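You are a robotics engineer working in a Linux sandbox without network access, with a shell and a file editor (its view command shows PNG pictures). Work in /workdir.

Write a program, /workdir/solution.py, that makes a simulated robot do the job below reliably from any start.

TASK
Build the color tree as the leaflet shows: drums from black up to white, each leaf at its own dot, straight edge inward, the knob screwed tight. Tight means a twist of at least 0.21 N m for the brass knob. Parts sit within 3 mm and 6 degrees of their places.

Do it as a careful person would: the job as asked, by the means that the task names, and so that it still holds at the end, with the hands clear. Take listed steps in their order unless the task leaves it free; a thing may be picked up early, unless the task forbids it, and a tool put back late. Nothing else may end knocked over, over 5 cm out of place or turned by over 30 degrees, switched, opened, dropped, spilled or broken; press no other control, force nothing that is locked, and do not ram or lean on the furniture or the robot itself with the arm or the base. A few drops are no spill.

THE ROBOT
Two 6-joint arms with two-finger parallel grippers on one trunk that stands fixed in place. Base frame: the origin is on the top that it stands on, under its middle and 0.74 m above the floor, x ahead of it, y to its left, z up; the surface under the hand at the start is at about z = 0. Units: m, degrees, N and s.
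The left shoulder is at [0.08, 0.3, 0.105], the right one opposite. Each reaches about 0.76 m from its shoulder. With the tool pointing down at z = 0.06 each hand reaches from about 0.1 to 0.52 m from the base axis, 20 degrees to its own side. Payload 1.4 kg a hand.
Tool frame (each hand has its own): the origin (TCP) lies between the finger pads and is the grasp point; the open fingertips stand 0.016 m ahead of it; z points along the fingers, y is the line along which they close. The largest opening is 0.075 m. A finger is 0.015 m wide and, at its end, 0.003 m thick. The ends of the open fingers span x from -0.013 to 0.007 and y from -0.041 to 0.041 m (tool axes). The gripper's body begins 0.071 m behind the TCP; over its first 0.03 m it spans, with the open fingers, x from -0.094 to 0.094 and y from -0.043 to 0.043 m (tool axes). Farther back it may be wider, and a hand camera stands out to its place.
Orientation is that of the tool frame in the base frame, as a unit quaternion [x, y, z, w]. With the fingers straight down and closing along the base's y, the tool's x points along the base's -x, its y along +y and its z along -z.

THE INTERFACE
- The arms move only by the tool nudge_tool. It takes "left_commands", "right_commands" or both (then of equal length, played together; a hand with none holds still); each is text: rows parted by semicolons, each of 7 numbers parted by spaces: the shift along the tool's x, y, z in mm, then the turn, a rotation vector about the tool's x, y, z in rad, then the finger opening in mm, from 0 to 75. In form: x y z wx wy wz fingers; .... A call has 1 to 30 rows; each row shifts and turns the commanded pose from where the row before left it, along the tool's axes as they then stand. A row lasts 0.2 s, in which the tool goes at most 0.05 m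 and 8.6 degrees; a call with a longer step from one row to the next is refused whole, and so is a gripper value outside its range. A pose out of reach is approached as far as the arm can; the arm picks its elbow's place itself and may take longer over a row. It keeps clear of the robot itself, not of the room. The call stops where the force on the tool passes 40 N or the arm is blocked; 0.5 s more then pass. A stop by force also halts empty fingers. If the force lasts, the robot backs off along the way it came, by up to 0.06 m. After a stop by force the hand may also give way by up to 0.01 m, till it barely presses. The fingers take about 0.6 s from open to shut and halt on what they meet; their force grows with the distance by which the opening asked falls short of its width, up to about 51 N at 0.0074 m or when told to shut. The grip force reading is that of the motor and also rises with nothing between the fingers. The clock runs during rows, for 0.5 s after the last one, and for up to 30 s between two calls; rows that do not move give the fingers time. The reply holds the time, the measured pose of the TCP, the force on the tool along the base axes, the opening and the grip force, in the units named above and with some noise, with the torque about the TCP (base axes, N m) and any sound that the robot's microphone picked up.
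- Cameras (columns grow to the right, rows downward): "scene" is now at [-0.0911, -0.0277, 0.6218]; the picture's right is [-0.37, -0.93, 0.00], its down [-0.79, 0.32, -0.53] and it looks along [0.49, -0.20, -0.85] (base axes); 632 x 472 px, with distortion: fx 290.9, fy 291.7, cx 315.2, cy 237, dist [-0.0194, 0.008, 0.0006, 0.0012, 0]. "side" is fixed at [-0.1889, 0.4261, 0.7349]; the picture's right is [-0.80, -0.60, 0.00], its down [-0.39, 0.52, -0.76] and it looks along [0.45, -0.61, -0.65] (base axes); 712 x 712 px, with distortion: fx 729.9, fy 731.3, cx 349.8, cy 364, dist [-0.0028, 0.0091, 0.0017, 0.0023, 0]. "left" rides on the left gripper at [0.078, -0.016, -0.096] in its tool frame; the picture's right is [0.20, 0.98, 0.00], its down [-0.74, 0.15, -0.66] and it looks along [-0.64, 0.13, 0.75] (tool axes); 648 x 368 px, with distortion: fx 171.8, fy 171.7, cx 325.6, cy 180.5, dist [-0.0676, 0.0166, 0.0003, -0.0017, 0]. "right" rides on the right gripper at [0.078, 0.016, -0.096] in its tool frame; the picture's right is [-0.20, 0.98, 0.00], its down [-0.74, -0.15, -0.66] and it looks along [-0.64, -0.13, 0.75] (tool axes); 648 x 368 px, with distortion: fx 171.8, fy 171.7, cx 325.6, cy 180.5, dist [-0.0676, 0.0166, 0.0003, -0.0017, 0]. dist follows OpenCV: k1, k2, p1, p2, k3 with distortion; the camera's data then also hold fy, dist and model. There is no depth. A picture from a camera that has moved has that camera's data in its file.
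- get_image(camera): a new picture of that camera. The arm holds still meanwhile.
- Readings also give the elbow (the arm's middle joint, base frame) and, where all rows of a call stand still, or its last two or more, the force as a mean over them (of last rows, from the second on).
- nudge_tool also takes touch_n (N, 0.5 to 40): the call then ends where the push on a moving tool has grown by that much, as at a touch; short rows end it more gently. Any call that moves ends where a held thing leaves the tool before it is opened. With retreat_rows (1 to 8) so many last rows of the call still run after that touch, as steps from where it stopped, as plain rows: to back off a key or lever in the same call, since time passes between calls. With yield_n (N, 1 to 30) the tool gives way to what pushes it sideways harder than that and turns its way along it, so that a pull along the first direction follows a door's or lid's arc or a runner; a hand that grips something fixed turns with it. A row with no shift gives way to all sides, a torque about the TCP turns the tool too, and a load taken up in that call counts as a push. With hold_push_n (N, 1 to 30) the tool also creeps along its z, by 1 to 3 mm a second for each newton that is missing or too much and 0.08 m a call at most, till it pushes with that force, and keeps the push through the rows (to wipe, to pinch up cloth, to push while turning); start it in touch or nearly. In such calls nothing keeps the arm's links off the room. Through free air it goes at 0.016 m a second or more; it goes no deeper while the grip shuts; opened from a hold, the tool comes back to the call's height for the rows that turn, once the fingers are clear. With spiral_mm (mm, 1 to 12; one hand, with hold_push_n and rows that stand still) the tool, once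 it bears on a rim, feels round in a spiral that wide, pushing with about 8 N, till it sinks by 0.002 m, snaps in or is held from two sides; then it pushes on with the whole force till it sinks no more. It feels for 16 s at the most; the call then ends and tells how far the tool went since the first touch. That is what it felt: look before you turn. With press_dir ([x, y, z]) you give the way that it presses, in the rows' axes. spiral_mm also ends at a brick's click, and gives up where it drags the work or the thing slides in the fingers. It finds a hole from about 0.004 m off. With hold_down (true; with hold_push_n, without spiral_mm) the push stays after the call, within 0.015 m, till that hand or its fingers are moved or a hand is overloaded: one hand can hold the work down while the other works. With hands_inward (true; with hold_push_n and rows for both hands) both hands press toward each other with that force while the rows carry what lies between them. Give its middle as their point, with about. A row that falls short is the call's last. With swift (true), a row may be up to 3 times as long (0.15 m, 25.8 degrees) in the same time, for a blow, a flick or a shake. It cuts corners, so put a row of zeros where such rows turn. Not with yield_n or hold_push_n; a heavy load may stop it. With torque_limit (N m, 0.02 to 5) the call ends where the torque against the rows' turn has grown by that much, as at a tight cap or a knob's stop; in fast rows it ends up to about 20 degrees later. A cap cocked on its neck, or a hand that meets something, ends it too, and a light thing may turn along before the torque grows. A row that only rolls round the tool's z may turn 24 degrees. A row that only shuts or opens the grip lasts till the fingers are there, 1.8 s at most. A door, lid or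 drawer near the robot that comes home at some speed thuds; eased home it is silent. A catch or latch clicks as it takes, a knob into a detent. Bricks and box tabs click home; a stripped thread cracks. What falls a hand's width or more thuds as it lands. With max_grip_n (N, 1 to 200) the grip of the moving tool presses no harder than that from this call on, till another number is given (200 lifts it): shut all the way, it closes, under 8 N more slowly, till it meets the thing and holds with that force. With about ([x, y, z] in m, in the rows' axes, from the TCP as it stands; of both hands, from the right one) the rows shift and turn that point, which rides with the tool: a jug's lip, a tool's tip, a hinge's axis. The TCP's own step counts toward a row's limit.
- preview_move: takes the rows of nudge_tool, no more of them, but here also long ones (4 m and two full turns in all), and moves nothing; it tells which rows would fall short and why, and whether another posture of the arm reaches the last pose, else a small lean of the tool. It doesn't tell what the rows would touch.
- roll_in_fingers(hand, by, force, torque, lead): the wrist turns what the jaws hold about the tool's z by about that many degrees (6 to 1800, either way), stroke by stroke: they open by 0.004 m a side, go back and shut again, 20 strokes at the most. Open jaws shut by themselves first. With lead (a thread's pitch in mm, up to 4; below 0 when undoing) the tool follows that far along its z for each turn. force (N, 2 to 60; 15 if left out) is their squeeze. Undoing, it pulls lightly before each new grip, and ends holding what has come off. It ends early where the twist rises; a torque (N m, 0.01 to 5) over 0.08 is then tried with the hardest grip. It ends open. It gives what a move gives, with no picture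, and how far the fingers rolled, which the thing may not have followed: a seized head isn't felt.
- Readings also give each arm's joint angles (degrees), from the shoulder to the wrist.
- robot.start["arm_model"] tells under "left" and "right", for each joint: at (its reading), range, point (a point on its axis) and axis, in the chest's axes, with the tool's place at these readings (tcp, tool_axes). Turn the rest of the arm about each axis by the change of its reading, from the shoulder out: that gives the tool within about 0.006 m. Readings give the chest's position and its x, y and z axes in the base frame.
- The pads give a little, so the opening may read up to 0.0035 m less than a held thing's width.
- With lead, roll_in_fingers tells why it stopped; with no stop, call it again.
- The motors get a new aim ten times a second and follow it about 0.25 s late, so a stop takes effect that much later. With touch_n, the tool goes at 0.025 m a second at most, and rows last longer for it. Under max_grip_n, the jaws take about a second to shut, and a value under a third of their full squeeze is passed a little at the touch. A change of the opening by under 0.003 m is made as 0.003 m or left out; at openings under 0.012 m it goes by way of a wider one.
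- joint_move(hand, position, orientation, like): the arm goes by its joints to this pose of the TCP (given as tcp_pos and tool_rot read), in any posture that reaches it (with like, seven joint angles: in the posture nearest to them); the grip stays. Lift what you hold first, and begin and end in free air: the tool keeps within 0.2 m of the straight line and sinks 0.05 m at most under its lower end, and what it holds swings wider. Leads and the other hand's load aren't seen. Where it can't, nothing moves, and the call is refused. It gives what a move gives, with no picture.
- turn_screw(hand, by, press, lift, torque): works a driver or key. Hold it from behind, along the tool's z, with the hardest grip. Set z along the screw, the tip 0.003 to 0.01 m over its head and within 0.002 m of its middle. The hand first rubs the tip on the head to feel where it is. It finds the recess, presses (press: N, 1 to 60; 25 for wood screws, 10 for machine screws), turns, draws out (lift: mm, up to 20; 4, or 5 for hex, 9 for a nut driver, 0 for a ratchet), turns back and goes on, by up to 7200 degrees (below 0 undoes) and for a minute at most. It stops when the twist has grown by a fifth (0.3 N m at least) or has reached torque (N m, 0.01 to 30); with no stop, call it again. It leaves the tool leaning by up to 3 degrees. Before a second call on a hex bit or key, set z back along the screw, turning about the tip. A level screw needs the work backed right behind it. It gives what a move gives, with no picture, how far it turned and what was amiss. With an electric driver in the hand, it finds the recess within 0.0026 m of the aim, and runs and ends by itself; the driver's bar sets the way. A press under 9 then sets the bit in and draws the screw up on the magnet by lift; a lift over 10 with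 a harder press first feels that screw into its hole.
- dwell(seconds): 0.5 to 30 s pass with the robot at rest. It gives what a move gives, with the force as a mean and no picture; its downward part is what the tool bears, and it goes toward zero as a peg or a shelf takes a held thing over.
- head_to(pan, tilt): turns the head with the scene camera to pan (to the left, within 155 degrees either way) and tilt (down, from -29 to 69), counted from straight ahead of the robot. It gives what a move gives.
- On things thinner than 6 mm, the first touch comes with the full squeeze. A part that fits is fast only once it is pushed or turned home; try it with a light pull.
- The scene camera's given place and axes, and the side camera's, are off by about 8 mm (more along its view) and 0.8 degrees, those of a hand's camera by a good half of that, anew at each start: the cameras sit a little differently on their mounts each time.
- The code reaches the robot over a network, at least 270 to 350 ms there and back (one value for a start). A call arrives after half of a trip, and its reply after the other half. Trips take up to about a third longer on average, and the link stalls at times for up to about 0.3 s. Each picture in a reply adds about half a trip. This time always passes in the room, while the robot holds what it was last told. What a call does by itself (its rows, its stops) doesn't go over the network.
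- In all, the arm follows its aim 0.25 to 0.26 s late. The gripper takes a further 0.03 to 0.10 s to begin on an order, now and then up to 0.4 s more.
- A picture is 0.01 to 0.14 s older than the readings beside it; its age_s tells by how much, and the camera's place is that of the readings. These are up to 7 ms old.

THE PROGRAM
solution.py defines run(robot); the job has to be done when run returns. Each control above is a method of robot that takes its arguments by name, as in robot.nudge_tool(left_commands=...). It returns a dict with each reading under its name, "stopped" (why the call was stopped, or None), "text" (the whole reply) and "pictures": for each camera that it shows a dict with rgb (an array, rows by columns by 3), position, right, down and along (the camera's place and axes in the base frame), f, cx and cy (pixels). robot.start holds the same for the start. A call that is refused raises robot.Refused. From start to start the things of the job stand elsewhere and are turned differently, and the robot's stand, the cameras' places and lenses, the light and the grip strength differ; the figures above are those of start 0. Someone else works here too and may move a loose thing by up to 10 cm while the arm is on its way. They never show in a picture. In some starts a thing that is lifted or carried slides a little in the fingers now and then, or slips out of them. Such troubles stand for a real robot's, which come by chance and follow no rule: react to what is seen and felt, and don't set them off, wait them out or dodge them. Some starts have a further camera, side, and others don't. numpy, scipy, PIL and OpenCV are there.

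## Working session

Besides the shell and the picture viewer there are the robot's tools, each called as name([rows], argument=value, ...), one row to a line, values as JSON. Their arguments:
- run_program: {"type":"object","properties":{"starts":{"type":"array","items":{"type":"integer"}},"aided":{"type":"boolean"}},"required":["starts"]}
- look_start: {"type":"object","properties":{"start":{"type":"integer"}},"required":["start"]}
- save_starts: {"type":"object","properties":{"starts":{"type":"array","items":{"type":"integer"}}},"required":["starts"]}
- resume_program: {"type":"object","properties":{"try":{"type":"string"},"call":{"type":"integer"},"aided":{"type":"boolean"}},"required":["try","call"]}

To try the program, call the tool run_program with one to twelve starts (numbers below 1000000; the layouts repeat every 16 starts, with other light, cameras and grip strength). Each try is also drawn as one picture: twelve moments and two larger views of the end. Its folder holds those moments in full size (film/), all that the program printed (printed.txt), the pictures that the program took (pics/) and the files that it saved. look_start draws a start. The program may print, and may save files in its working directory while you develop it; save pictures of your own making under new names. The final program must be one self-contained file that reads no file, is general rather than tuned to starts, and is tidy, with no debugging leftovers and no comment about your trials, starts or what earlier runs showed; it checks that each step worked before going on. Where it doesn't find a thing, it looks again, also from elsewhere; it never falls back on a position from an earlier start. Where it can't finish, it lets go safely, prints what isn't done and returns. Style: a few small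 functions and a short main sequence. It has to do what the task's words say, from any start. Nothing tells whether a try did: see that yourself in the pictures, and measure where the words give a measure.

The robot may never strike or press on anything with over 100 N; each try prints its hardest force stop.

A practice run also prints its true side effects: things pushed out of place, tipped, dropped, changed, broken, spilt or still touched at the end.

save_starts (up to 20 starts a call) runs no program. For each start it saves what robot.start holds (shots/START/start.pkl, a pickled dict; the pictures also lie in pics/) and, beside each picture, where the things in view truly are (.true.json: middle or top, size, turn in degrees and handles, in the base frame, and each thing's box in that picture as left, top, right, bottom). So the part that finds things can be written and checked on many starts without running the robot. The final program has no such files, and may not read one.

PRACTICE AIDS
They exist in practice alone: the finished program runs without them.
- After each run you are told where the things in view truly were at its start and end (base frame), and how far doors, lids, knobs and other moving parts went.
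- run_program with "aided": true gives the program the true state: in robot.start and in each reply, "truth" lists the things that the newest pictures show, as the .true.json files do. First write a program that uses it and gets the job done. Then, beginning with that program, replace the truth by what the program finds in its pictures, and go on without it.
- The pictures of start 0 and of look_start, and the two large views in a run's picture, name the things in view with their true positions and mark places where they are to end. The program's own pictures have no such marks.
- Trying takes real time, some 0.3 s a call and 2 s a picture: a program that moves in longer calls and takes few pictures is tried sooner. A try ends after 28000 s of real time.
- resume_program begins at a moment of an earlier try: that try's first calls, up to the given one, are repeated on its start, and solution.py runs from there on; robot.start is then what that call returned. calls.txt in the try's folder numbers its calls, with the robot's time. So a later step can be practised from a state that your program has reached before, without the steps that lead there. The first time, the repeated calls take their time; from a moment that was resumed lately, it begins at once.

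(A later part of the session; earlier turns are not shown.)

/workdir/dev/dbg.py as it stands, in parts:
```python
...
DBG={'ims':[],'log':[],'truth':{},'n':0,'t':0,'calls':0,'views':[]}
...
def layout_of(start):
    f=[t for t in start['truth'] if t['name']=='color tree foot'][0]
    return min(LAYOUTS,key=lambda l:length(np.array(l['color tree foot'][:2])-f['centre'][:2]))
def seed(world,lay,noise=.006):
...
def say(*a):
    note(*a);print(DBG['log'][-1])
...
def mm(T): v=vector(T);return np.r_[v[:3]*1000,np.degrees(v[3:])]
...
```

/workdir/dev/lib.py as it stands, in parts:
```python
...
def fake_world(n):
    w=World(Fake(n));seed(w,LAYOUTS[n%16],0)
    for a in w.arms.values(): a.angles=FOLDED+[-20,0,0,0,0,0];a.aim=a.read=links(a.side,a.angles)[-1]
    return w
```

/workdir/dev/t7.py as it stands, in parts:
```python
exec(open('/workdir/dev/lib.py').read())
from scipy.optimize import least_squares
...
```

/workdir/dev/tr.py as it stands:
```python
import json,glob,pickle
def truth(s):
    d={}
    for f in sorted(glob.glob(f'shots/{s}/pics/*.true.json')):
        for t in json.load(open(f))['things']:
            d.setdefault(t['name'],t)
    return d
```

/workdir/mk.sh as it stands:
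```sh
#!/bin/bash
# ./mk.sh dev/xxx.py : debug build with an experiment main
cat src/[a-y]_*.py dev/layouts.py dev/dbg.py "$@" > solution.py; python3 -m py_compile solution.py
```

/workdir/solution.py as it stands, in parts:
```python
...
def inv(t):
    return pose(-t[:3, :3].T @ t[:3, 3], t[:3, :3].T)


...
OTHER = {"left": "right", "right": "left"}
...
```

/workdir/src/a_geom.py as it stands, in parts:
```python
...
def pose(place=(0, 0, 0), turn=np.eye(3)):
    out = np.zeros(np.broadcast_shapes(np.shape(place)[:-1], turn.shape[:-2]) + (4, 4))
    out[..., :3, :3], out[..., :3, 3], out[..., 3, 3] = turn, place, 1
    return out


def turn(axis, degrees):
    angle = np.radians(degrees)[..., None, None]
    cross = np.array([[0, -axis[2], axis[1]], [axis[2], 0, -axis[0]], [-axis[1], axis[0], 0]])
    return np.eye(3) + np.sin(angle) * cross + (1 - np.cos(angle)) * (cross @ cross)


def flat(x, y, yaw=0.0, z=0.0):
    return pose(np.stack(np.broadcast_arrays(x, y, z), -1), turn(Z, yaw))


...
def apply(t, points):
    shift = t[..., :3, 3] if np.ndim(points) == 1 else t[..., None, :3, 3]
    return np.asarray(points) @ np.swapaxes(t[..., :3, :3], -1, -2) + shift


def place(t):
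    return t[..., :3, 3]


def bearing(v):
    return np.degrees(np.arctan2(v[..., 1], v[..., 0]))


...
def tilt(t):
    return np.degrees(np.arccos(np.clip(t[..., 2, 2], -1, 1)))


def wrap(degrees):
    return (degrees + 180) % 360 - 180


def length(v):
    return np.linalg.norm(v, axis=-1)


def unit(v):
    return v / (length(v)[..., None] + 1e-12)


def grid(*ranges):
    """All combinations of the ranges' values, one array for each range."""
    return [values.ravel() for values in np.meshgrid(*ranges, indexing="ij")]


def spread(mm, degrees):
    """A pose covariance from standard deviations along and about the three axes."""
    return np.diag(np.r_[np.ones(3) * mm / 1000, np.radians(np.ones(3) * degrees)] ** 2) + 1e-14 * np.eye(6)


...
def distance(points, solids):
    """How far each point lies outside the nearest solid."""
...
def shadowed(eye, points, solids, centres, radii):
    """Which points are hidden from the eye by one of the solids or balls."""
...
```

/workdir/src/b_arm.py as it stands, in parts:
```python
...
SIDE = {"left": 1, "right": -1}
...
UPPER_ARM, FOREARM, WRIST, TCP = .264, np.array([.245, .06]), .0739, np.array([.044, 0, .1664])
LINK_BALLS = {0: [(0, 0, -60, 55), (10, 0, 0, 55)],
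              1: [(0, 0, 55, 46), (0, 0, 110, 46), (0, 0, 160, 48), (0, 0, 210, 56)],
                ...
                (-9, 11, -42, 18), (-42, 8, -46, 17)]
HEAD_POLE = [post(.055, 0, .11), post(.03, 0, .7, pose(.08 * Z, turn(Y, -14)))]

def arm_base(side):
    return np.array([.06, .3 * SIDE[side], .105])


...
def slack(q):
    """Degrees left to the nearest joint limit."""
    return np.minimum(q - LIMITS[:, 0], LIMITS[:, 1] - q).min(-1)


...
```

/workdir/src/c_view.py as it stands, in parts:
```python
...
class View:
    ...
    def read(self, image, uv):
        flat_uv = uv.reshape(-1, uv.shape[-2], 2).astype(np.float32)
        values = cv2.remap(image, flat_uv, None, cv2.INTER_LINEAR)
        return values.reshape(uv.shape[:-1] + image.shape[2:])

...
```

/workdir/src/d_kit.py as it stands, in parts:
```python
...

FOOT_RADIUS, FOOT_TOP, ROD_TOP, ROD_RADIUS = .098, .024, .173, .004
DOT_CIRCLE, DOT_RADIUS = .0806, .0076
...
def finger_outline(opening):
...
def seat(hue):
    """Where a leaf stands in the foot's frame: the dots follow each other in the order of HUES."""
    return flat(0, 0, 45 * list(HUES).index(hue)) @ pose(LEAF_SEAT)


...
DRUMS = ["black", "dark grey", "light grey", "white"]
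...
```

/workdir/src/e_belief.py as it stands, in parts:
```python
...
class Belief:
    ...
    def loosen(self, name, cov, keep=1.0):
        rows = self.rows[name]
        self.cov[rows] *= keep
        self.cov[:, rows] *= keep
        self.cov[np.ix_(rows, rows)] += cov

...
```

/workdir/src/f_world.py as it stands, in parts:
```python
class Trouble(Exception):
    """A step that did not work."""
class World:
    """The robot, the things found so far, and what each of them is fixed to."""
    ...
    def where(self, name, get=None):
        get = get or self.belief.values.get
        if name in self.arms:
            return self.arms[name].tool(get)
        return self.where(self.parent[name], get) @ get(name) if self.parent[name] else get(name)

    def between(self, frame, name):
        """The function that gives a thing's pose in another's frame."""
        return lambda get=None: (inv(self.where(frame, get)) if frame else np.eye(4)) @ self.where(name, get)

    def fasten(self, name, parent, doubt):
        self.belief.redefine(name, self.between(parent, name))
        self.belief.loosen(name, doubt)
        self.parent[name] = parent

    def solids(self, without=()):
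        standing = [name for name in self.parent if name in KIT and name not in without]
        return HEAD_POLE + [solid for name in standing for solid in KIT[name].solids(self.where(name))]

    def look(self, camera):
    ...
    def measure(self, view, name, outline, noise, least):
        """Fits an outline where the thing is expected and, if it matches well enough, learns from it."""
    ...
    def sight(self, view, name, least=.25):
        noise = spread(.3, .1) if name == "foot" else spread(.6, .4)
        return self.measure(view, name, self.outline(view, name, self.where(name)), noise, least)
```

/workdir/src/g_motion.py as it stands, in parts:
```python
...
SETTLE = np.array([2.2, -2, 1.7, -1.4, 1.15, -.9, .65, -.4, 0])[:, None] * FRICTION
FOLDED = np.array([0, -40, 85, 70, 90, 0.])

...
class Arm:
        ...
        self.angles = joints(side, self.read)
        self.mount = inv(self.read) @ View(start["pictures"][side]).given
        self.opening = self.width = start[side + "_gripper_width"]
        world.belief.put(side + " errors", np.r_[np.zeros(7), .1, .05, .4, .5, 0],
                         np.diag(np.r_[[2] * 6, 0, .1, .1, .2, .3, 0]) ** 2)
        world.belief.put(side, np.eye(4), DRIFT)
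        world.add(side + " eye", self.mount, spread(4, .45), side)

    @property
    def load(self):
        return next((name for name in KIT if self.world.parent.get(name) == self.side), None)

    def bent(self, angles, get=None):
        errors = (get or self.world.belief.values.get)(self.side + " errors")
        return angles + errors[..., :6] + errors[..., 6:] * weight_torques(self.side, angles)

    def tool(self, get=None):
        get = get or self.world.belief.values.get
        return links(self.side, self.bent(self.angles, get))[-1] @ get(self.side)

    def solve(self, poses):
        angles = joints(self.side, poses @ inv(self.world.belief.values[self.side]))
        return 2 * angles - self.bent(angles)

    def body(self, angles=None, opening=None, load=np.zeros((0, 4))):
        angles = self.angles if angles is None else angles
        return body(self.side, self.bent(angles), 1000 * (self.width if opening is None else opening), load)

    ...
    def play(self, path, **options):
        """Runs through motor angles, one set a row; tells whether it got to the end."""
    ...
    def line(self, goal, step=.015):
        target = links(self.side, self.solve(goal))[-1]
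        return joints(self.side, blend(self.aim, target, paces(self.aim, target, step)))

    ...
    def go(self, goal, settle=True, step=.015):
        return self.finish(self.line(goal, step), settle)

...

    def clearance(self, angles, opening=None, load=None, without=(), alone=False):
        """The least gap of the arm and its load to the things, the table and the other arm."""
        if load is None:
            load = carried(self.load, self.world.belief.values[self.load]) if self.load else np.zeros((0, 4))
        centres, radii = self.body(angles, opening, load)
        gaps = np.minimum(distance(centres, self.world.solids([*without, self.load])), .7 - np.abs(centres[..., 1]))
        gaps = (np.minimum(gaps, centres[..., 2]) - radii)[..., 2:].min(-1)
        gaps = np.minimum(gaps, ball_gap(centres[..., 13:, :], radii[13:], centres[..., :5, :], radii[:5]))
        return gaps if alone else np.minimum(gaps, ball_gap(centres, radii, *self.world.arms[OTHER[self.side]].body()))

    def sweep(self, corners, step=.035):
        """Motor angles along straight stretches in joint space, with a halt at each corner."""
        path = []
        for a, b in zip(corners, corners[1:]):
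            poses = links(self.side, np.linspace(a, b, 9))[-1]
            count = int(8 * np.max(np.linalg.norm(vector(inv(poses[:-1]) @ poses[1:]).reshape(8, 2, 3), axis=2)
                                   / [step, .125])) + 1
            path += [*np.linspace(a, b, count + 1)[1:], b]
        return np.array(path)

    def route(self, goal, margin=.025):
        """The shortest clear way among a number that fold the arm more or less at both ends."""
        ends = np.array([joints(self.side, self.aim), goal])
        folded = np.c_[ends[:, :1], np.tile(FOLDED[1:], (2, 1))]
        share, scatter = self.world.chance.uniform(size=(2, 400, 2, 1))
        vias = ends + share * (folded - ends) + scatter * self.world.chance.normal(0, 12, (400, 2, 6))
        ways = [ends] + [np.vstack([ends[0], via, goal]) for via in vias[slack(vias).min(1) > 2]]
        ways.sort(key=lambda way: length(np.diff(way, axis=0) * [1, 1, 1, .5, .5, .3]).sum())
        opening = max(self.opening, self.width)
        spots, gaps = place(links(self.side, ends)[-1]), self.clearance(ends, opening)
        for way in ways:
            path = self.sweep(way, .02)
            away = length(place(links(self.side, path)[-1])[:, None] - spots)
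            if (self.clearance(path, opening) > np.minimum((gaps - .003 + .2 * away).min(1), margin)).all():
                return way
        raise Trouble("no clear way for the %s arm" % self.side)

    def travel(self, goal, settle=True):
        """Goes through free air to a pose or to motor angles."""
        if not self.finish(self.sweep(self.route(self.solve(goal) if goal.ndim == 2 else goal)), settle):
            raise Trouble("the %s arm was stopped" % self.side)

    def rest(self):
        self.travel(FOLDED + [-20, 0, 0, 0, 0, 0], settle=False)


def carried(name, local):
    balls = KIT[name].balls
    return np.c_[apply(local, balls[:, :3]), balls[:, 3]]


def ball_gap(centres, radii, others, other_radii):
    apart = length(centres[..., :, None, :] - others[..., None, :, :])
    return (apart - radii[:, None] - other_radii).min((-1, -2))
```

```bash
cd /workdir; python3 - <<'E'
p='/workdir/src/g_motion.py';s=open(p).read()
s=s.replace('''        gaps = (np.minimum(gaps, centres[..., 2]) - radii)[..., 2:].min(-1)
''','''        gaps = np.minimum(gaps, np.where(np.arange(len(radii)) < over_table, centres[..., 2], 1))
        gaps = (gaps - radii)[..., 2:].min(-1)
''').replace("load=None, without=(), alone=False):","load=None, without=(), alone=False, over_table=999):")
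s=s.replace('''    def sweep(self''','''    def ease(self, poses, opening, without=(), load=None):
        """How comfortable poses are, the other arm aside: 1 is easy, and below 0 they won't do."""
        angles = self.solve(poses)
        score = np.minimum(slack(angles) - 2, 10) / 10
        fine = score > 0
        gaps = self.clearance(angles[fine], opening, load, without, alone=True, over_table=22)
        score[fine] = np.minimum(score[fine], (gaps - .004) / .02)
        return score

    def facing(self, spot):
        return bearing(spot - arm_base(self.side))

    def sweep(self''')
open(p,'w').write(s)
E
cat > src/h_look.py <<'E'
# ---------------------------------------------------------------- looking and calibrating

def viewpoints(arm, spot, near, far, without=()):
    """Easy tool poses whose camera has a clear view of a spot."""
    uniform = arm.world.chance.uniform
    poses = tool(np.zeros(3), arm.facing(spot) + uniform(-60, 60, 800), uniform(10, 50, 800))
    rays = unit(np.c_[uniform(-.5, .5, 800), uniform(-.65, -.3, 800), np.ones(800)]) * uniform(near, far, (800, 1))
    poses = pose(spot - place(poses @ arm.mount @ pose(rays))) @ poses
    poses = poses[arm.ease(poses, arm.opening) > .6]
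    poses = poses[arm.clearance(arm.solve(poses)) > .03]
    blocked = shadowed(spot, place(poses @ arm.mount), arm.world.solids(without), np.zeros((0, 3)), np.zeros(0))
    return poses[~blocked]


def fit_fingers(arm, view):
    view.free[2:-2, 2:-2] = 1
    return arm.world.measure(view, arm.side, finger_outline(arm.width), spread(.3, .05), .2).good


def calibrate(arm):
    """Learns the arm's errors from its fingers and from the foot's dots, seen from several sides."""
    world = arm.world
    poses = viewpoints(arm, place(world.where("foot")) + Z * FOOT_TOP, .2, .3, ["foot"])
    angles, novelty = arm.solve(poses), -length(arm.solve(poses) - arm.angles)
    good = 0
    for count in range(10):
        best = novelty.argmax()
        arm.opening = (.075, .03)[count % 2]
        arm.travel(poses[best])
        view = world.look(arm.side)
        good += world.sight(view, "foot").good
        fit_fingers(arm, view)
        if good == 5:
            return
        apart = length(angles - angles[best])
        novelty = np.minimum(novelty, apart) if count else apart
    raise Trouble("the %s camera does not find the foot's dots" % arm.side)


E
cat > src/i_rounds.py <<'E'
# ---------------------------------------------------------------- the drums, the disc and the knob

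PINCH = np.array([0, 0, .013])


def raised(t, height):
    return pose(np.multiply.outer(height, Z)) @ t


def pinch(name, spot, heading, lean):
    """Tool poses that pinch a round part standing at the spot, the fingertips clear of what it stands on."""
    lowest = .002 + .003 * np.cos(np.radians(lean)) + .007 * np.sin(np.radians(lean))
    return raised(tool(spot, heading, lean), np.maximum(lowest, KIT[name].height / 2 - .002)) @ pose(-PINCH)


def best_headings(arm, name, spot, leans, heights, without):
    """For each lean, the easiest heading to pinch a part at the spot and at heights above it, and its ease."""
    offsets = np.arange(-100, 101, 10)
    lean, offset = grid(leans, offsets)
    poses = pinch(name, spot, arm.facing(spot) + offset, lean)
    opening = 2 * KIT[name].radius + .02
    ease = np.min([arm.ease(raised(poses, height), opening, without) for height in heights], 0)
    ease = (ease - np.abs(offset) / 400 * (ease > 0) * ease).reshape(len(leans), -1)
    return arm.facing(spot) + offsets[ease.argmax(1)], ease.max(1)


def plan_carry(world, name):
    """The arm, the lean and the two headings with which to take a round part and set it on the rod."""
    leans, liking, plans = np.arange(5, 46, 5), 40 if name in DRUMS[:2] else 20, []
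    tip = place(world.where("foot")) + Z * ROD_TOP
    on_foot = [part for part in KIT if world.parent.get(part) == "foot" and part not in HUES] + ["foot"]
    for arm in world.arms.values():
        take, take_ease = best_headings(arm, name, place(world.where(name)), leans, (0, .06), [name])
        give, give_ease = best_headings(arm, name, tip, leans, (.02, -.025), on_foot)
        ease = np.minimum(take_ease, give_ease)
        score = np.where(ease > 0, ease + 1 - np.abs(leans - liking) / 60, ease)
        plans += zip(score, [arm] * len(leans), leans, take, give)
    score, *plan = max(plans, key=lambda plan: plan[0])
    if score <= 0:
        raise Trouble("no arm can carry the %s part to the rod" % name)
    return plan


def take_round(arm, name, heading, lean):
    world, part = arm.world, KIT[name]
    grip = lambda: pinch(name, place(world.where(name)), heading, lean)
    arm.opening = min(2 * part.radius + .025, .075)
    arm.travel(raised(grip(), .07))
    world.sight(world.look(arm.side), name)
    arm.go(raised(grip(), .025))
    world.sight(world.look(arm.side), name)
    arm.go(grip())
    world.sight(world.look(arm.side), name)
    arm.grip(0)
    say("grip", name, arm.width, mm(inv(grip()) @ arm.tool()))  #DBG
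    world.fasten(name, arm.side, spread([1.5, 1.5, .5], 1))
    world.sight(world.look(arm.side), name)
    arm.go(raised(arm.tool(), .06), settle=False)


def over_rod(arm, name, heading, height):
    """The tool pose that holds a round part upright on the rod's axis, its underside at a height."""
    held = arm.world.belief.values[name]
    upright = pose(apply(arm.world.where("foot"), Z * height)) @ inv(pose(turn=held[:3, :3])) @ pose(-place(held))
    spot = apply(arm.world.where("foot"), Z * height)
    return pose(spot, turn(Z, heading - yaw(upright) + 180)) @ pose(-spot) @ upright


def thread(arm, name, heading, seat_height):
    world = arm.world
    arm.travel(over_rod(arm, name, heading, ROD_TOP + .025))
    for height in (.006, .004):
        view = world.look(arm.side)
        world.sight(view, "foot")
        world.sight(view, name)
        arm.go(over_rod(arm, name, heading, ROD_TOP + height))
    world.look(arm.side)  #DBG
    say("over", name, mm(world.between("foot", name)()))  #DBG
    goal = over_rod(arm, name, heading, ROD_TOP - .01)
    path = arm.line(goal, .003)
    arm.play(np.vstack([path, path[-1] + SETTLE]))
    say("down", name, mm(world.between("foot", name)()))  #DBG
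    world.look(arm.side)  #DBG
    lean = 180 - tilt(arm.tool())
    lowest = ROD_TOP - .065 / np.cos(np.radians(lean)) - KIT[name].height / 2
    arm.go(over_rod(arm, name, heading, max(lowest, seat_height + .002)), settle=False, step=.008)
    world.look(arm.side)  #DBG
    arm.grip(2 * KIT[name].radius + .012)
    world.add(name, pose(Z * seat_height), spread([.5, .5, 1], .5), "foot")
    arm.go(raised(arm.tool(), ROD_TOP + .04 - place(arm.tool())[2]), settle=False)
    world.sight(world.look(arm.side), name)


E
cat > dev/x1.py <<'E'
def begin(robot):
    world=World(robot)
    for arm in world.arms.values():
        arm.go(tool(place(arm.tool())+.1*Z,0 if arm.side=='left' else -20,30),settle=False,step=.03)
    seed(world,layout_of(robot.start))
    for arm in world.arms.values(): arm.rest()
    for arm in world.arms.values():
        calibrate(arm);arm.rest()
    return world
@guarded
def run(robot):
    world=begin(robot)
    z=FOOT_TOP
    for name in DRUMS+['disc']:
        arm,lean,take,give=plan_carry(world,name)
        say(name,arm.side,lean,take,give)
        world.arms[OTHER[arm.side]].rest()
        take_round(arm,name,take,lean)
        thread(arm,name,give,z);z+=KIT[name].height
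    arm.rest()
    world.look('scene')
E
./mk.sh dev/x1.py
```

```text
(no output)
```

run_program(starts=[1], aided=true)

```text
start 1: the program ran to its end; ended at 359 s after 152 calls; force stops 0; side effects: none; picture: runs/008_start1/film.png
truly, at the start (base frame, m): color tree foot middle [0.361, 0.021, 0.087], turned 168.0 degrees; black drum middle [0.231, -0.156, 0.016], turned 64.0 degrees; dark grey drum middle [0.227, 0.193, 0.014], turned -80.0 degrees; light grey drum middle [0.145, -0.219, 0.016], turned 146.0 degrees; white drum middle [0.188, 0.12, 0.015], turned -34.0 degrees; green hue leaf middle [0.386, 0.323, 0.075], turned 2.0 degrees; red hue leaf middle [0.387, 0.277, 0.076], turned 2.0 degrees; purple hue leaf middle [0.389, 0.231, 0.076], turned 2.0 degrees; yellow hue leaf middle [0.391, 0.185, 0.075], turned 2.0 degrees; blue hue leaf middle [0.472, -0.14, 0.076], turned -1.0 degrees; pink hue leaf middle [0.472, -0.186, 0.075], turned -1.0 degrees; orange hue leaf middle [0.471, -0.232, 0.075], turned -1.0 degrees; teal hue leaf middle [0.46, -0.283, 0.075], turned -1.0 degrees; top disc middle [0.256, 0.312, 0.007], turned 62.0 degrees; brass knob middle [0.313, -0.173, 0.009], turned -155.0 degrees; leaf holder middle [0.367, 0.253, 0.012], turned -88.0 degrees
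truly, at the end (base frame, m): color tree foot middle [0.361, 0.021, 0.087], turned 168.0 degrees; black drum middle [0.362, 0.022, 0.042], turned 105.0 degrees; dark grey drum middle [0.361, 0.021, 0.071], turned -74.0 degrees; light grey drum middle [0.361, 0.022, 0.101], turned -176.0 degrees; white drum middle [0.361, 0.021, 0.132], turned -63.0 degrees; green hue leaf middle [0.386, 0.323, 0.075], turned 2.0 degrees; red hue leaf middle [0.387, 0.277, 0.076], turned 2.0 degrees; purple hue leaf middle [0.389, 0.231, 0.076], turned 2.0 degrees; yellow hue leaf middle [0.391, 0.185, 0.075], turned 2.0 degrees; blue hue leaf middle [0.472, -0.14, 0.076], turned -1.0 degrees; pink hue leaf middle [0.472, -0.186, 0.075], turned -1.0 degrees; orange hue leaf middle [0.471, -0.232, 0.075], turned -1.0 degrees; teal hue leaf middle [0.46, -0.283, 0.075], turned -1.0 degrees; top disc middle [0.362, 0.021, 0.153], turned -1.0 degrees; brass knob middle [0.313, -0.173, 0.009], turned -155.0 degrees; leaf holder middle [0.367, 0.253, 0.012], turned -88.0 degrees
[97s c31] black left 40 -69.657 -42.310
[118s c40] grip black 0.036 [-0.3  0.7  0.7 -0.1  0.1 -0.1]
[134s c48] over black [ -0.3   1.  177.4  -0.    0.1 -76.1]
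[138s c49] down black [ -1.5  -0.4 163.2  -0.2   0.2 -76.1]
[147s c55] dark grey right 40 41.122 45.601
[173s c64] grip dark grey 0.037 [ 0.5 -1.5 -0.6  0.   0.3 -0.1]
[188s c72] over dark grey [  0.8   0.9 177.8   0.2   0.1 116.6]
[193s c73] down dark grey [ -0.5  -0.3 164.    0.1   0.3 116.4]
[202s c79] light grey left 30 -80.622 -42.331
[225s c88] grip light grey 0.036 [-15.7  -0.9 -12.4   1.   -2.5   0. ]
[242s c96] over light grey [  0.4   0.1 178.4  -0.    0.2  17. ]
[246s c97] down light grey [ -1.   -0.2 160.3  -0.2  -0.3  17.1]
[254s c103] white right 30 73.568 45.653
[279s c112] grip white 0.036 [-0.4 -0.8 -1.8 -0.   0.2 -0.2]
[294s c120] over white [ -0.2   1.2 176.7   0.3  -0.1 130.3]
[298s c121] down white [ -0.2  -1.  164.    0.1   0.2 130.1]
[306s c127] disc left 25 21.210 -42.346
[327s c135] grip disc 0.054 [ 0.8 -0.1 -0.   0.1  0.1 -0. ]
[343s c143] over disc [   0.4   -1.1  177.5   -0.2   -0.1 -169.3]
[347s c144] down disc [  -0.5   -0.3  161.9    0.     0.  -169.2]
[359s c152] cpu 7.677
```

```bash
cd /workdir
ls runs/008_start1; grep -v "left at\|right at" runs/008_start1/log.txt | cut -c1-170 | head -75; sed -n '/c79\]/,/c90\]/p' runs/008_start1/log.txt | cut -c1-170
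```

```text
calls.txt
film
film.png
fits00.jpg
fits01.jpg
fits02.jpg
fits03.jpg
log.txt
pics
printed.txt
solution.py
views.pkl
[15s c6]   fit 1 l foot 0.43/176  inn [  7.2   7.5 -12.4   1.   -4.9  -0.9]  vs truth [ -6.5  -0.9 -12.9] [ 1.  -4.9 -0.9] tilt 0
[15s c6]   fit 1 l left 0.48/60  inn [-5.3  3.5  7.8  0.2  0.  -0.1] 
[22s c8]   fit 2 l foot 0.47/176  inn [ 0.3 -6.2 -2.  -0.1 -2.3  1.2]  vs truth [10.2  9.8 -2.5] [-0.1 -2.3  0.1] tilt 0
[22s c8]   fit 2 l left 0.57/60  inn [-0.2  0.4  0.3  0.1 -0.   0.1] 
[26s c10]   fit 3 l foot 0.32/176  inn [-1.8 -0.4  2.7  0.2  0.2  0.2]  vs truth [15.1 -0.8  2.2] [0.2 0.2 0.4] tilt 0
[26s c10]   fit 3 l left 0.56/60  inn [-0.4  0.3  0.8 -0.  -0.   0.1] 
[36s c13]   fit 4 l foot 0.24/152 BAD inn [ 1.4 -1.4 -2.7 -0.2 -0.1 -0.3]  vs truth [11.2  1.  -3.2] [-0.2 -0.2 -0.3] tilt 0
[36s c13]   fit 4 l left 0.39/60  inn [ 0.1  0.   0.1  0.  -0.  -0. ] 
[45s c16]   fit 5 l foot 0.55/176  inn [ 0.1  0.4 -0.6  0.1 -0.  -0. ]  vs truth [12.  -1.  -1.1] [ 0.1 -0.1 -0.1] tilt 0
[45s c16]   fit 5 l left 0.47/60  inn [-0.1  0.   0.2 -0.  -0.  -0. ] 
[51s c18]   fit 6 l foot 0.43/164  inn [ 1.7  1.1 -0.6 -0.  -0.1 -0.2]  vs truth [10.  -1.1 -1.1] [-0.  -0.1 -0.2] tilt 0
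[51s c18]   fit 6 l left 0.58/60  inn [ 0.1  0.1 -0.  -0.  -0.   0. ] 
[62s c21]   fit 7 r foot 0.45/176  inn [15.6  6.5 -8.1  1.2 -2.7  1.6]  vs truth [-4.2 -3.7 -8.6] [ 1.2 -2.8  1.5] tilt 0
[62s c21]   fit 7 r right 0.55/60  inn [-3.1 -2.7  4.2  0.1 -0.  -0. ] 
[70s c23]   fit 8 r foot 0.44/176  inn [ 5.2 -5.4 -4.6 -1.  -0.8 -0.1]  vs truth [ 8.8  6.1 -5.1] [-1.  -0.9 -0. ] tilt 0
[70s c23]   fit 8 r right 0.61/60  inn [-0.2  0.2  0.4 -0.   0.   0.1] 
[79s c26]   fit 9 r foot 0.46/171  inn [ 1.1  1.  -1.9  0.4 -0.3 -0. ]  vs truth [ 8.6 -4.5 -2.4] [ 0.4 -0.4 -0.5] tilt 0
[79s c26]   fit 9 r right 0.37/60  inn [-0.1 -0.   0.2 -0.  -0.   0. ] 
[87s c28]   fit 10 r foot 0.35/176  inn [-0.3  0.   1.9 -0.3 -0.3 -0.2]  vs truth [10.2 -3.9  1.4] [-0.3 -0.4 -0.6] tilt 0
[87s c28]   fit 10 r right 0.60/60  inn [ 0.   0.1 -0.1  0.  -0.   0. ] 
[92s c30]   fit 11 r foot 0.55/176  inn [-0.   0.5 -0.5 -0.   0.   0. ]  vs truth [ 9.9 -4.1 -1. ] [ 0.  -0.1 -0.4] tilt 0
[92s c30]   fit 11 r right 0.58/60  inn [-0.2 -0.1  0.2  0.  -0.   0. ] 
[97s c31] black left 40 -69.657 -42.310
[108s c35]   fit 12 l black 0.59/67  inn [ -4.9 -12.8  -2.    0.1  -0.1   0. ]  vs truth [ 6.1 -6.5 -2.5]  tilt 0
[112s c37]   fit 13 l black 0.54/67  inn [-0.6  0.2 -0.8  0.   0.1  0. ]  vs truth [ 5.4 -6.8 -1.3]  tilt 0
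[116s c39]   fit 14 l black 0.48/67  inn [-1.1  0.9 -0.3 -0.2  0.1 -0. ]  vs truth [ 4.4 -7.2 -0.9]  tilt 0
[118s c40] grip black 0.036 [-0.3  0.7  0.7 -0.1  0.1 -0.1]
[118s c41]   fit 15 l black 0.45/42  inn [ 0.9 -0.7 -0.3 -0.2  0.4 -0. ]  vs truth [ 5.4 -7.4 -0.6]  tilt 0
[127s c44]   fit 16 l foot 0.53/88  inn [-0.9  0.3  0.3  0.1  0.1  0. ]  vs truth [10.5 -4.5 -0.2] [ 0.1 -0.  -0.4] tilt 0
[127s c44]   fit 16 l black 0.51/41  inn [-0.2 -0.6 -0.3  0.1  0.2  0. ]  vs truth [10.8 -5.1 -4.1]  tilt 0
[131s c46]   fit 17 l foot 0.56/92  inn [ 0.   0.2  0.2  0.  -0.  -0. ]  vs truth [ 9.5 -4.1 -0.2] [ 0.  -0.2 -0.5] tilt 0
[131s c46]   fit 17 l black 0.44/41  inn [-0.1 -0.3 -0.2 -0.2  0.1 -0. ]  vs truth [11.6 -5.8 -3.8]  tilt 0
[134s c48] over black [ -0.3   1.  177.4  -0.    0.1 -76.1]
[138s c49] down black [ -1.5  -0.4 163.2  -0.2   0.2 -76.1]
[147s c55]   fit 21 l black 0.42/35  inn [ 0.3 -0.4 -0.8  0.   0.   0. ]  vs truth [ 9.4 -3.5 -3.2]  tilt 0
[147s c55] dark grey right 40 41.122 45.601
[162s c59]   fit 22 r dark grey 0.38/65  inn [ 4.2  7.7 -0.7  0.  -0.1 -0. ]  vs truth [10.5 -1.  -0.7]  tilt 0
[167s c61]   fit 23 r dark grey 0.45/65  inn [ 0.1  0.5 -0.4 -0.1 -0.1 -0. ]  vs truth [10.5 -0.9 -0.4]  tilt 0
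[170s c63]   fit 24 r dark grey 0.48/65  inn [-0.8 -0.5 -0.1  0.1  0.1  0. ]  vs truth [ 9.7 -0.1 -0.1]  tilt 0
[173s c64] grip dark grey 0.037 [ 0.5 -1.5 -0.6  0.   0.3 -0.1]
[173s c65]   fit 25 r dark grey 0.43/41  inn [ 0.9  0.4  0.4 -0.1  0.1 -0. ]  vs truth [ 8.9  0.4 -0. ]  tilt 0
[181s c68]   fit 26 r foot 0.54/86  inn [-0.1 -1.3  0.2 -0.1  0.   0.1]  vs truth [ 9.8 -2.4 -0.2] [-0.1 -0.1 -0.4] tilt 0
[181s c68]   fit 26 r dark grey 0.55/41  inn [ 0.1  0.   0.3 -0.   0.2  0. ]  vs truth [ 9.7 -4.2 -2.6]  tilt 0
[185s c70]   fit 27 r foot 0.53/105  inn [-0.1  0.1  0.1 -0.   0.  -0.1]  vs truth [ 9.5 -3.9 -0.3] [ 0.  -0.1 -0.5] tilt 0
[185s c70]   fit 27 r dark grey 0.57/41  inn [ 0.1 -0.   0.3 -0.   0.3  0. ]  vs truth [10.  -4.1 -2.9]  tilt 0
[188s c72] over dark grey [  0.8   0.9 177.8   0.2   0.1 116.6]
[193s c73] down dark grey [ -0.5  -0.3 164.    0.1   0.3 116.4]
[202s c79]   fit 31 r dark grey 0.36/49  inn [ 0.3  0.2 -0.6  0.   0.1 -0. ]  vs truth [ 9.2 -4.9 -2.5]  tilt 0
[202s c79] light grey left 30 -80.622 -42.331
[217s c83]   fit 32 l light grey 0.48/67  inn [-7.2  4.5  0.5  0.1  0.1 -0. ]  vs truth [ 3.6 -4.5  0.5]  tilt 0
[221s c85]   fit 33 l light grey 0.41/67  inn [-0.2 -0.1  0.5  0.2 -0.  -0. ]  vs truth [ 3.7 -4.2  0.5]  tilt 0
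[223s c87]   fit 34 l light grey 0.46/67  inn [ 0.4 -0.  -0.2  0.1 -0.1  0. ]  vs truth [ 3.4 -3.9 -0.2]  tilt 0
[225s c88] grip light grey 0.036 [-15.7  -0.9 -12.4   1.   -2.5   0. ]
[225s c89]   fit 35 l light grey 0.40/55  inn [-0.4  1.8  0.1 -0.1 -0.4  0. ]  vs truth [ 2.9 -3.6  0.1]  tilt 0
[234s c92]   fit 36 l foot 0.56/81  inn [-0.4 -0.6 -0.2 -0.1  0.  -0. ]  vs truth [ 9.8 -3.1 -0.6] [-0.1 -0.1 -0.4] tilt 0
[234s c92]   fit 36 l light grey 0.37/55  inn [-0.2  0.3 -0.1  0.1 -0.2  0. ]  vs truth [ 9.7 -2.7 -3.5]  tilt 1
[238s c94]   fit 37 l foot 0.57/87  inn [ 0.3  0.3 -0.1  0.  -0.1 -0. ]  vs truth [ 8.9 -3.8 -0.5] [ 0.  -0.3 -0.4] tilt 0
[238s c94]   fit 37 l light grey 0.38/55  inn [ 0.   0.1 -0.   0.1 -0.3  0. ]  vs truth [10.2 -3.9 -3.6]  tilt 1
[242s c96] over light grey [  0.4   0.1 178.4  -0.    0.2  17. ]
[246s c97] down light grey [ -1.   -0.2 160.3  -0.2  -0.3  17.1]
[254s c103]   fit 41 l light grey 0.43/61  inn [ 0.4  0.6 -1.3  0.2  0.1  0. ]  vs truth [ 9.  -5.1 -3.2]  tilt 0
[254s c103] white right 30 73.568 45.653
[268s c107]   fit 42 r white 0.45/65  inn [10.7  7.4 -0.5 -0.  -0.1 -0. ]  vs truth [ 8.6 -0.8 -1. ]  tilt 0
[273s c109]   fit 43 r white 0.47/65  inn [ 0.1  0.5 -0.8  0.   0.   0. ]  vs truth [ 8.5 -0.6 -1.3]  tilt 0
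[276s c111]   fit 44 r white 0.49/65  inn [-0.3  0.1 -0.3  0.1 -0.   0. ]  vs truth [ 8.1 -0.6 -0.9]  tilt 0
[279s c112] grip white 0.036 [-0.4 -0.8 -1.8 -0.   0.2 -0.2]
[279s c113]   fit 45 r white 0.53/42  inn [ 0.5  0.7  0.2  0.2 -0.  -0. ]  vs truth [ 8.2  0.1 -0.5]  tilt 0
[287s c116]   fit 46 r foot 0.63/92  inn [ 0.1 -0.1  0.3 -0.   0.   0. ]  vs truth [ 9.  -3.4 -0.1] [ 0.  -0.1 -0.4] tilt 0
[287s c116]   fit 46 r white 0.48/42  inn [-0.1  0.   0.1  0.  -0.  -0. ]  vs truth [ 9.3 -4.1 -2.8]  tilt 0
[290s c118]   fit 47 r foot 0.60/96  inn [ 0.1  0.2 -0.   0.  -0.   0.1]  vs truth [ 8.9 -3.7 -0.4] [ 0.  -0.2 -0.3] tilt 0
[290s c118]   fit 47 r white 0.45/42  inn [-0.2  0.1 -0.  -0.   0.1  0. ]  vs truth [ 9.6 -3.6 -3.4]  tilt 0
[294s c120] over white [ -0.2   1.2 176.7   0.3  -0.1 130.3]
[298s c121] down white [ -0.2  -1.  164.    0.1   0.2 130.1]
[306s c127]   fit 51 r white 0.50/59  inn [ 0.3 -0.2 -1.4  0.   0.1 -0. ]  vs truth [ 9.2 -3.3 -3.8]  tilt 0
[306s c127] disc left 25 21.210 -42.346
[202s c79]   fit 31 r dark grey 0.36/49  inn [ 0.3  0.2 -0.6  0.   0.1 -0. ]  vs truth [ 9.2 -4.9 -2.5]  tilt 0
[202s c79] light grey left 30 -80.622 -42.331
[207s c80]      right at [ 232. -364.  384.] err [ 2.8 -2.6  2.3] 1.2 F [0.2 0.6 0. ] M [0.02, -0.02, 0.0] w 0.050 0.200
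[214s c81]      left at [ 153. -196.   96.] err [3.4 0.8 3.2] 0.7 F [0.2 0.1 0.3] M [0.03, -0.01, 0.0] w 0.063 0.000
[217s c82]      left at [ 151. -198.   93.] err [ 1.7 -1.  -0.6] 0.4 F [-0.6 -1.   1.1] M [-0.02, 0.02, -0.01] w 0.063 0.000
[217s c83]   fit 32 l light grey 0.48/67  inn [-7.2  4.5  0.5  0.1  0.1 -0. ]  vs truth [ 3.6 -4.5  0.5]  tilt 0
[221s c84]      left at [ 153. -207.   51.] err [-0.  -2.2  2.4] 0.7 F [ 0.2 -2.8  0.2] M [0.03, 0.0, -0.02] w 0.063 0.000
[221s c85]   fit 33 l light grey 0.41/67  inn [-0.2 -0.1  0.5  0.2 -0.  -0. ]  vs truth [ 3.7 -4.2  0.5]  tilt 0
[223s c86]      left at [ 152. -211.   44.] err [-1.6 -6.2 19.7] 2.5 F [0.4 3.6 7.2] M [-0.74, 0.3, -0.3] w 0.063 0.100
[223s c87]   fit 34 l light grey 0.46/67  inn [ 0.4 -0.  -0.2  0.1 -0.1  0. ]  vs truth [ 3.4 -3.9 -0.2]  tilt 0
[225s c88]      left at [ 154. -212.   42.] err [ 1.4 -3.   4.3] 1.1 F [0.4 0.4 4.7] M [0.01, 0.02, -0.01] w 0.036 57.500
[225s c88] grip light grey 0.036 [-15.7  -0.9 -12.4   1.   -2.5   0. ]
[225s c89]   fit 35 l light grey 0.40/55  inn [-0.4  1.8  0.1 -0.1 -0.4  0. ]  vs truth [ 2.9 -3.6  0.1]  tilt 0
[228s c90]      left at [ 155. -208.   90.] err [  0.9   3.4 -11.9] 1.5 F [ 0.2  1.2 -0.1] M [-0.01, 0.0, -0.02] w 0.036 57.900
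```

View /workdir/runs/008_start1/fits01.jpg

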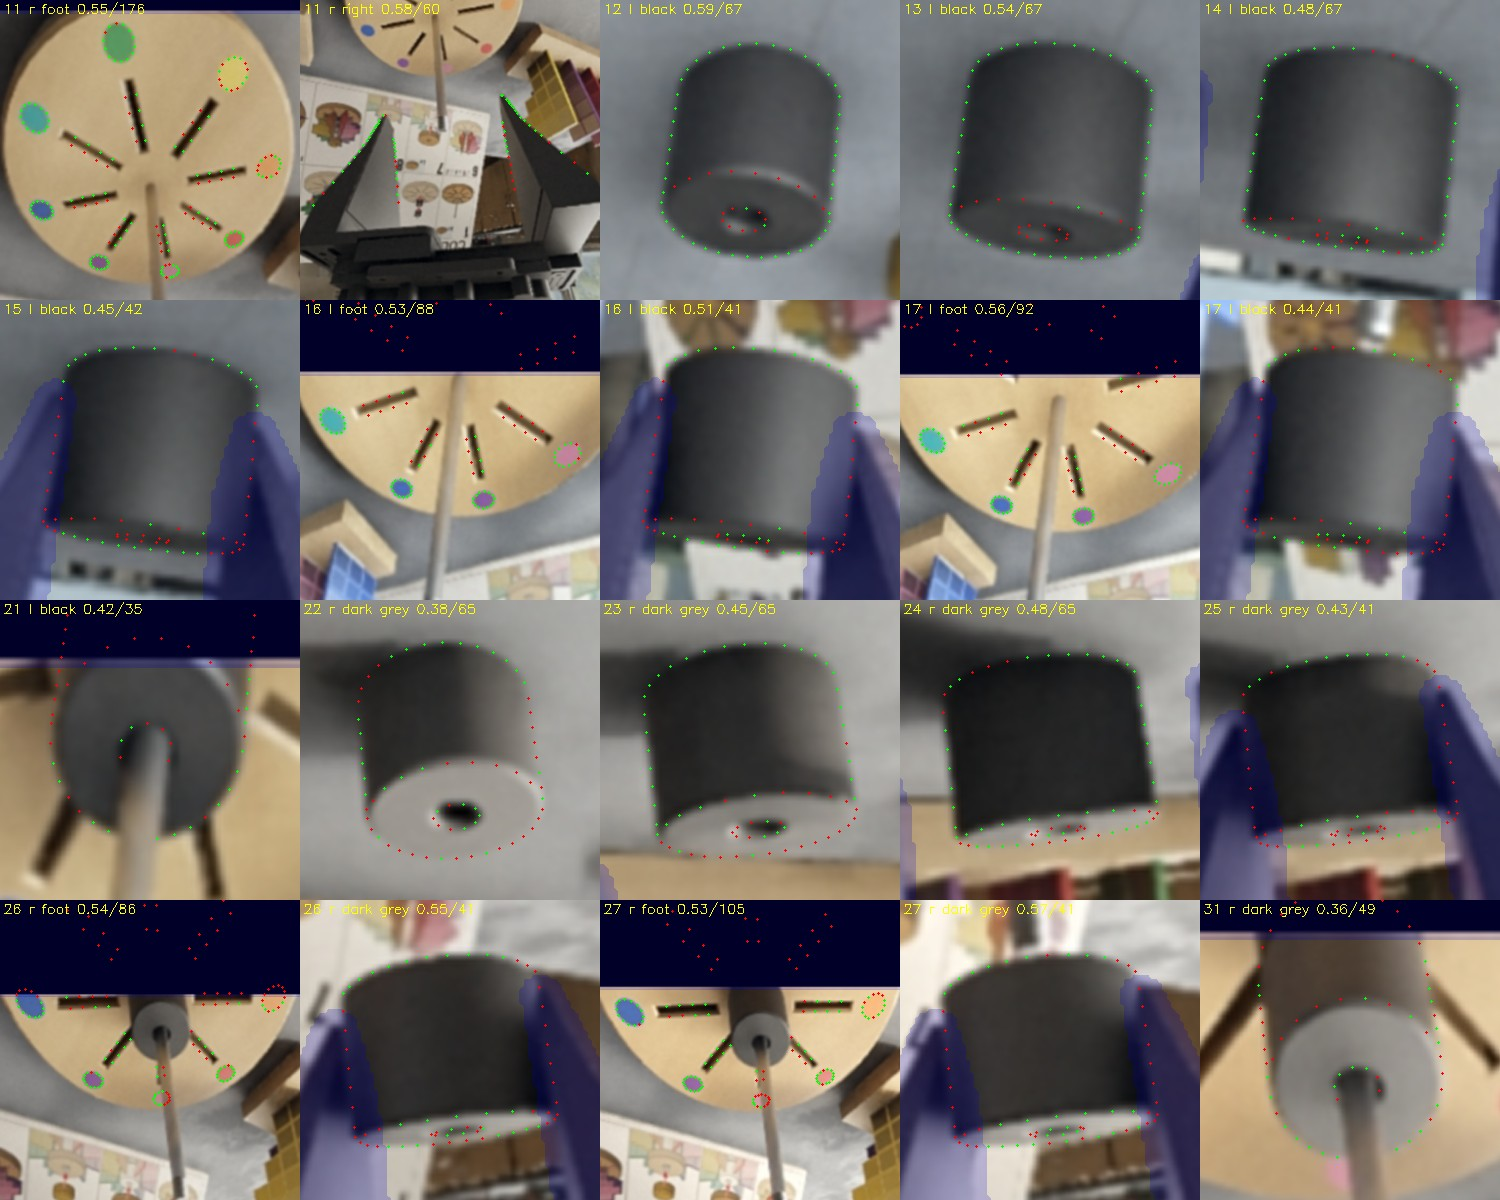

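```bash
cd /workdir; python3 - <<'E'
p='/workdir/src/d_kit.py';s=open(p).read()
s=s.replace(".098, .024, .173, .004",".098, .026, .173, .004")
open(p,'w').write(s)
p='/workdir/src/g_motion.py';s=open(p).read()
a=s.index("    def clearance(");b=s.index("    def facing(")
s=s[:a]+'''    def clearance(self, angles, opening=None, load=None, without=(), other=None, over_table=999):
        """The least gap of the arm and its load to the things, the table, itself and the other arm."""
        if load is None:
            load = carried(self.load, self.world.belief.values[self.load]) if self.load else NO_BALLS
        centres, radii = self.body(angles, opening, load)
        gaps = np.minimum(distance(centres, self.world.solids([*without, self.load])), .7 - np.abs(centres[..., 1]))
        gaps = np.minimum(gaps, np.where(np.arange(len(radii)) < over_table, centres[..., 2], 1))
        own = ball_gap(centres[..., 13:, :], radii[13:], centres[..., :5, :], radii[:5])
        return np.min([(gaps - radii)[..., 2:].min(-1), own, ball_gap(centres, radii, *self.other.body(other))], 0)

    def ease(self, poses, opening, without=(), load=None):
        """How comfortable poses are while the other arm rests: 1 is easy, and below 0 they won't do."""
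        angles = self.solve(poses)
        score = np.minimum(slack(angles) - 2, 10) / 10
        fine = score > 0
        gaps = self.clearance(angles[fine], opening, load, without, other=REST, over_table=22)
        score[fine] = np.minimum(score[fine], (gaps - .004) / .02)
        return score

'''+s[b:]
s=s.replace("FOLDED = np.array([0, -40, 85, 70, 90, 0.])","REST = np.array([-20, -40, 85, 70, 90, 0.])")
s=s.replace("np.tile(FOLDED[1:]","np.tile(REST[1:]").replace('''        self.travel(FOLDED + [-20, 0, 0, 0, 0, 0], settle=False)''','''        if np.abs(self.angles - REST).max() > 4:
            self.travel(REST, settle=False)''')
s=s.replace('''    def bent(''','''    @property
    def other(self):
        return self.world.arms[OTHER[self.side]]

    def bent(''')
s=s.replace("load=np.zeros((0, 4))","load=NO_BALLS")
open(p,'w').write(s)
p='/workdir/src/b_arm.py';s=open(p).read()
s=s.replace("load=np.zeros((0, 4))","load=NO_BALLS").replace("HEAD_POLE =","NO_BALLS = np.zeros((0, 4))\nHEAD_POLE =")
s=s.replace("(10, 0, 0, 55)]","(15, 0, 0, 60)]")
open(p,'w').write(s)
p='/workdir/dev/lib.py';s=open(p).read()
s=s.replace("FOLDED+[-20,0,0,0,0,0]","REST")
open(p,'w').write(s)
E
cat > src/j_leaves.py <<'E'
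# ---------------------------------------------------------------- the leaves

LEAF_OPENING = .028
FROM_INSIDE = tool((.016, 0, .118), 0, 35)
FROM_OUTSIDE = tool((.052, 0, .073), 180, 52)


def backed(t, way):
    return t @ pose(-way * Z)


def take_leaf(arm, hue):
    world = arm.world
    grip = lambda: world.where(hue) @ FROM_INSIDE
    arm.opening = LEAF_OPENING
    arm.travel(grip() @ pose((.03, 0, -.07)))
    for way in (.035, 0):
        view = world.look(arm.side)
        world.sight(view, world.parent[hue])
        world.sight(view, hue)
        arm.go(backed(grip(), way))
    world.sight(world.look(arm.side), hue)
    arm.grip(0)
    say("grip", hue, arm.width, mm(inv(grip()) @ arm.tool()))  #DBG
    world.fasten(hue, arm.side, spread([1, 1, .5], 1))
    arm.go(raised(arm.tool(), .035), settle=False, step=.008)
    arm.go(world.where(hue) @ pose((-.06, 0, .03)) @ inv(world.belief.values[hue]), settle=False)
    world.sight(world.look(arm.side), hue)


def meeting_place(giver, hue):
    """A pose of the leaf in free air at which one hand can take it from the other."""
    world, taker, uniform = giver.world, giver.other, giver.world.chance.uniform
    count, held = 3000, world.belief.values[hue]
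    middle = np.c_[uniform(.12, .36, count), uniform(-.15, .15, count), uniform(.12, .34, count)]
    turns = turn(Z, -90 * SIDE[giver.side] + uniform(-40, 40, count)) @ turn(Y, uniform(-25, 5, count))
    poses = pose(middle, turns) @ pose((-.035, 0, -.1))
    for ease in (lambda: giver.ease(poses @ inv(held), 0),
                 lambda: taker.ease(backed(poses @ FROM_OUTSIDE, .07), LEAF_OPENING, [hue], NO_BALLS),
                 lambda: taker.ease(poses @ FROM_OUTSIDE, 0, [hue], carried(hue, inv(FROM_OUTSIDE)))):
        poses = poses[ease() > .9]
    if not len(poses):
        raise Trouble("no place for the hands to meet")
    gaps = giver.clearance(giver.solve(poses @ inv(held)), other=REST)
    return poses[np.argmax(np.minimum(gaps, .05) - .1 * place(poses)[:, 2])]


def hand_over(giver, hue):
    world, taker = giver.world, giver.other
    grip = lambda: world.where(hue) @ FROM_OUTSIDE
    giver.travel(meeting_place(giver, hue) @ inv(world.belief.values[hue]))
    say("meet", mm(world.where(hue)))  #DBG
    world.sight(world.look(giver.side), hue)
    taker.opening = LEAF_OPENING
    taker.travel(backed(grip(), .07) @ pose(-.05 * SIDE[taker.side] * Y))
    for way in (.04, 0):
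        world.sight(world.look(taker.side), hue)
        taker.go(backed(grip(), way))
    world.sight(world.look(taker.side), hue)
    world.look("scene")  #DBG
    taker.grip(0)
    say("taken", hue, taker.width, mm(inv(grip()) @ taker.tool()))  #DBG
    world.fasten(hue, taker.side, spread(.7, .7))
    giver.grip(LEAF_OPENING)
    giver.go(backed(giver.tool(), .06), settle=False)
    world.sight(world.look(giver.side), hue)
    world.sight(world.look(taker.side), hue)
    giver.rest()


def insert(arm, hue):
    world = arm.world
    above = lambda out, up: world.where("foot") @ seat(hue) @ pose((out, 0, up)) @ inv(world.belief.values[hue])
    arm.travel(above(.06, .05))
    for out, up in ((.01, .028), (0, .020), (0, .020)):
        view = world.look(arm.side)
        world.sight(view, "foot")
        world.sight(view, hue)
        arm.go(above(out, up))
    world.look(arm.side)  #DBG
    say("over", hue, mm(inv(seat(hue)) @ world.between("foot", hue)()))  #DBG
    for up in (.008, -.003):
        path = arm.line(above(0, up), .003)
        arm.play(np.vstack([path, path[-1] + SETTLE]))
        say("down", hue, mm(inv(seat(hue)) @ world.between("foot", hue)()))  #DBG
        world.look(arm.side)  #DBG
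    arm.grip(.02)
    world.add(hue, seat(hue), spread([1, .5, 1], 1), "foot")
    arm.go(backed(arm.tool(), .07), settle=False)
    view = world.look(arm.side)
    world.sight(view, "foot")
    world.sight(view, hue)


def rod_grip(world, heading, lean):
    return tool(apply(world.where("foot"), Z * (ROD_TOP - .011)), heading, lean) @ pose(-.01 * Z)


def plan_stroke(world, angle):
    """The arm, lean and first heading for the longest part of a turn about the rod, and that part."""
    offsets, plans = np.arange(-90, 91, 5), []
    on_rod = ["foot"] + DRUMS
    for arm in world.arms.values():
        headings = arm.facing(place(world.where("foot"))) + offsets
        for lean in range(20, 46, 5):
            poses = rod_grip(world, headings, lean)
            ease = np.minimum(arm.ease(poses, .03, on_rod), arm.ease(raised(poses, .03), .03, on_rod))
            easy = headings[ease > .4]
            if len(easy) and np.diff(easy).max(initial=0) < 6:
                part = np.clip(angle, -np.ptp(easy), np.ptp(easy))
                plans.append((abs(part) + .1 * np.ptp(easy) - .2 * lean, arm, lean, easy.mean() - part / 2, part))
    return max(plans, key=lambda plan: plan[0])[1:]


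def turn_foot(world, angle, lift=.012):
    arm, lean, heading, angle = plan_stroke(world, angle)
    say("stroke", arm.side, lean, heading, angle, mm(world.where("foot")))  #DBG
    arm.other.rest()
    arm.opening = .03
    arm.travel(raised(rod_grip(world, heading, lean), .035))
    world.sight(world.look(arm.side), "foot")
    arm.go(rod_grip(world, heading, lean))
    arm.grip(0)
    arm.play(arm.line(raised(rod_grip(world, heading, lean), lift), .004))
    world.look(arm.side)  #DBG
    path = arm.solve(raised(rod_grip(world, heading + np.linspace(0, angle, int(abs(angle) / 4) + 2), lean), lift))
    arm.play(np.vstack([path, path[-1] + SETTLE]))
    world.look(arm.side)  #DBG
    path = arm.line(rod_grip(world, heading + angle, lean), .004)
    arm.play(np.vstack([path, path[-1] + SETTLE]))
    arm.grip(.03)
    world.belief.values["foot"] = world.where("foot") @ flat(0, 0, angle)
    world.belief.loosen("foot", spread([5, 5, 0], [0, 0, 6]))
    arm.go(raised(arm.tool(), .035), settle=False)
    world.sight(world.look(arm.side), "foot")
    say("turned", mm(world.where("foot")), DBG["truth"].get("color tree foot"))  #DBG


E
cat > dev/x0.py <<'E'
def begin(robot):
    world=World(robot)
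    for arm in world.arms.values():
        arm.go(tool(place(arm.tool())+.1*Z,0 if arm.side=='left' else -20,30),settle=False,step=.03)
    seed(world,layout_of(robot.start))
    for arm in world.arms.values(): arm.rest()
    for arm in world.arms.values():
        calibrate(arm);arm.rest()
    return world
E
cat > dev/x2.py <<'E'
@guarded
def run(robot):
    world=begin(robot)
    for hue in ('teal','yellow','orange'):
        giver=world.arms[world.parent[hue].split()[0]];taker=giver.other
        want=taker.facing(place(world.where('foot')))+180+10*SIDE[taker.side]
        while abs(need:=wrap(want-yaw(world.where('foot')@seat(hue))))>30:
            turn_foot(world,need)
        taker.rest()
        take_leaf(giver,hue)
        hand_over(giver,hue)
        insert(taker,hue)
        taker.rest()
    world.look('scene')
E
./mk.sh dev/x0.py dev/x2.py
```

```text
(no output)
```

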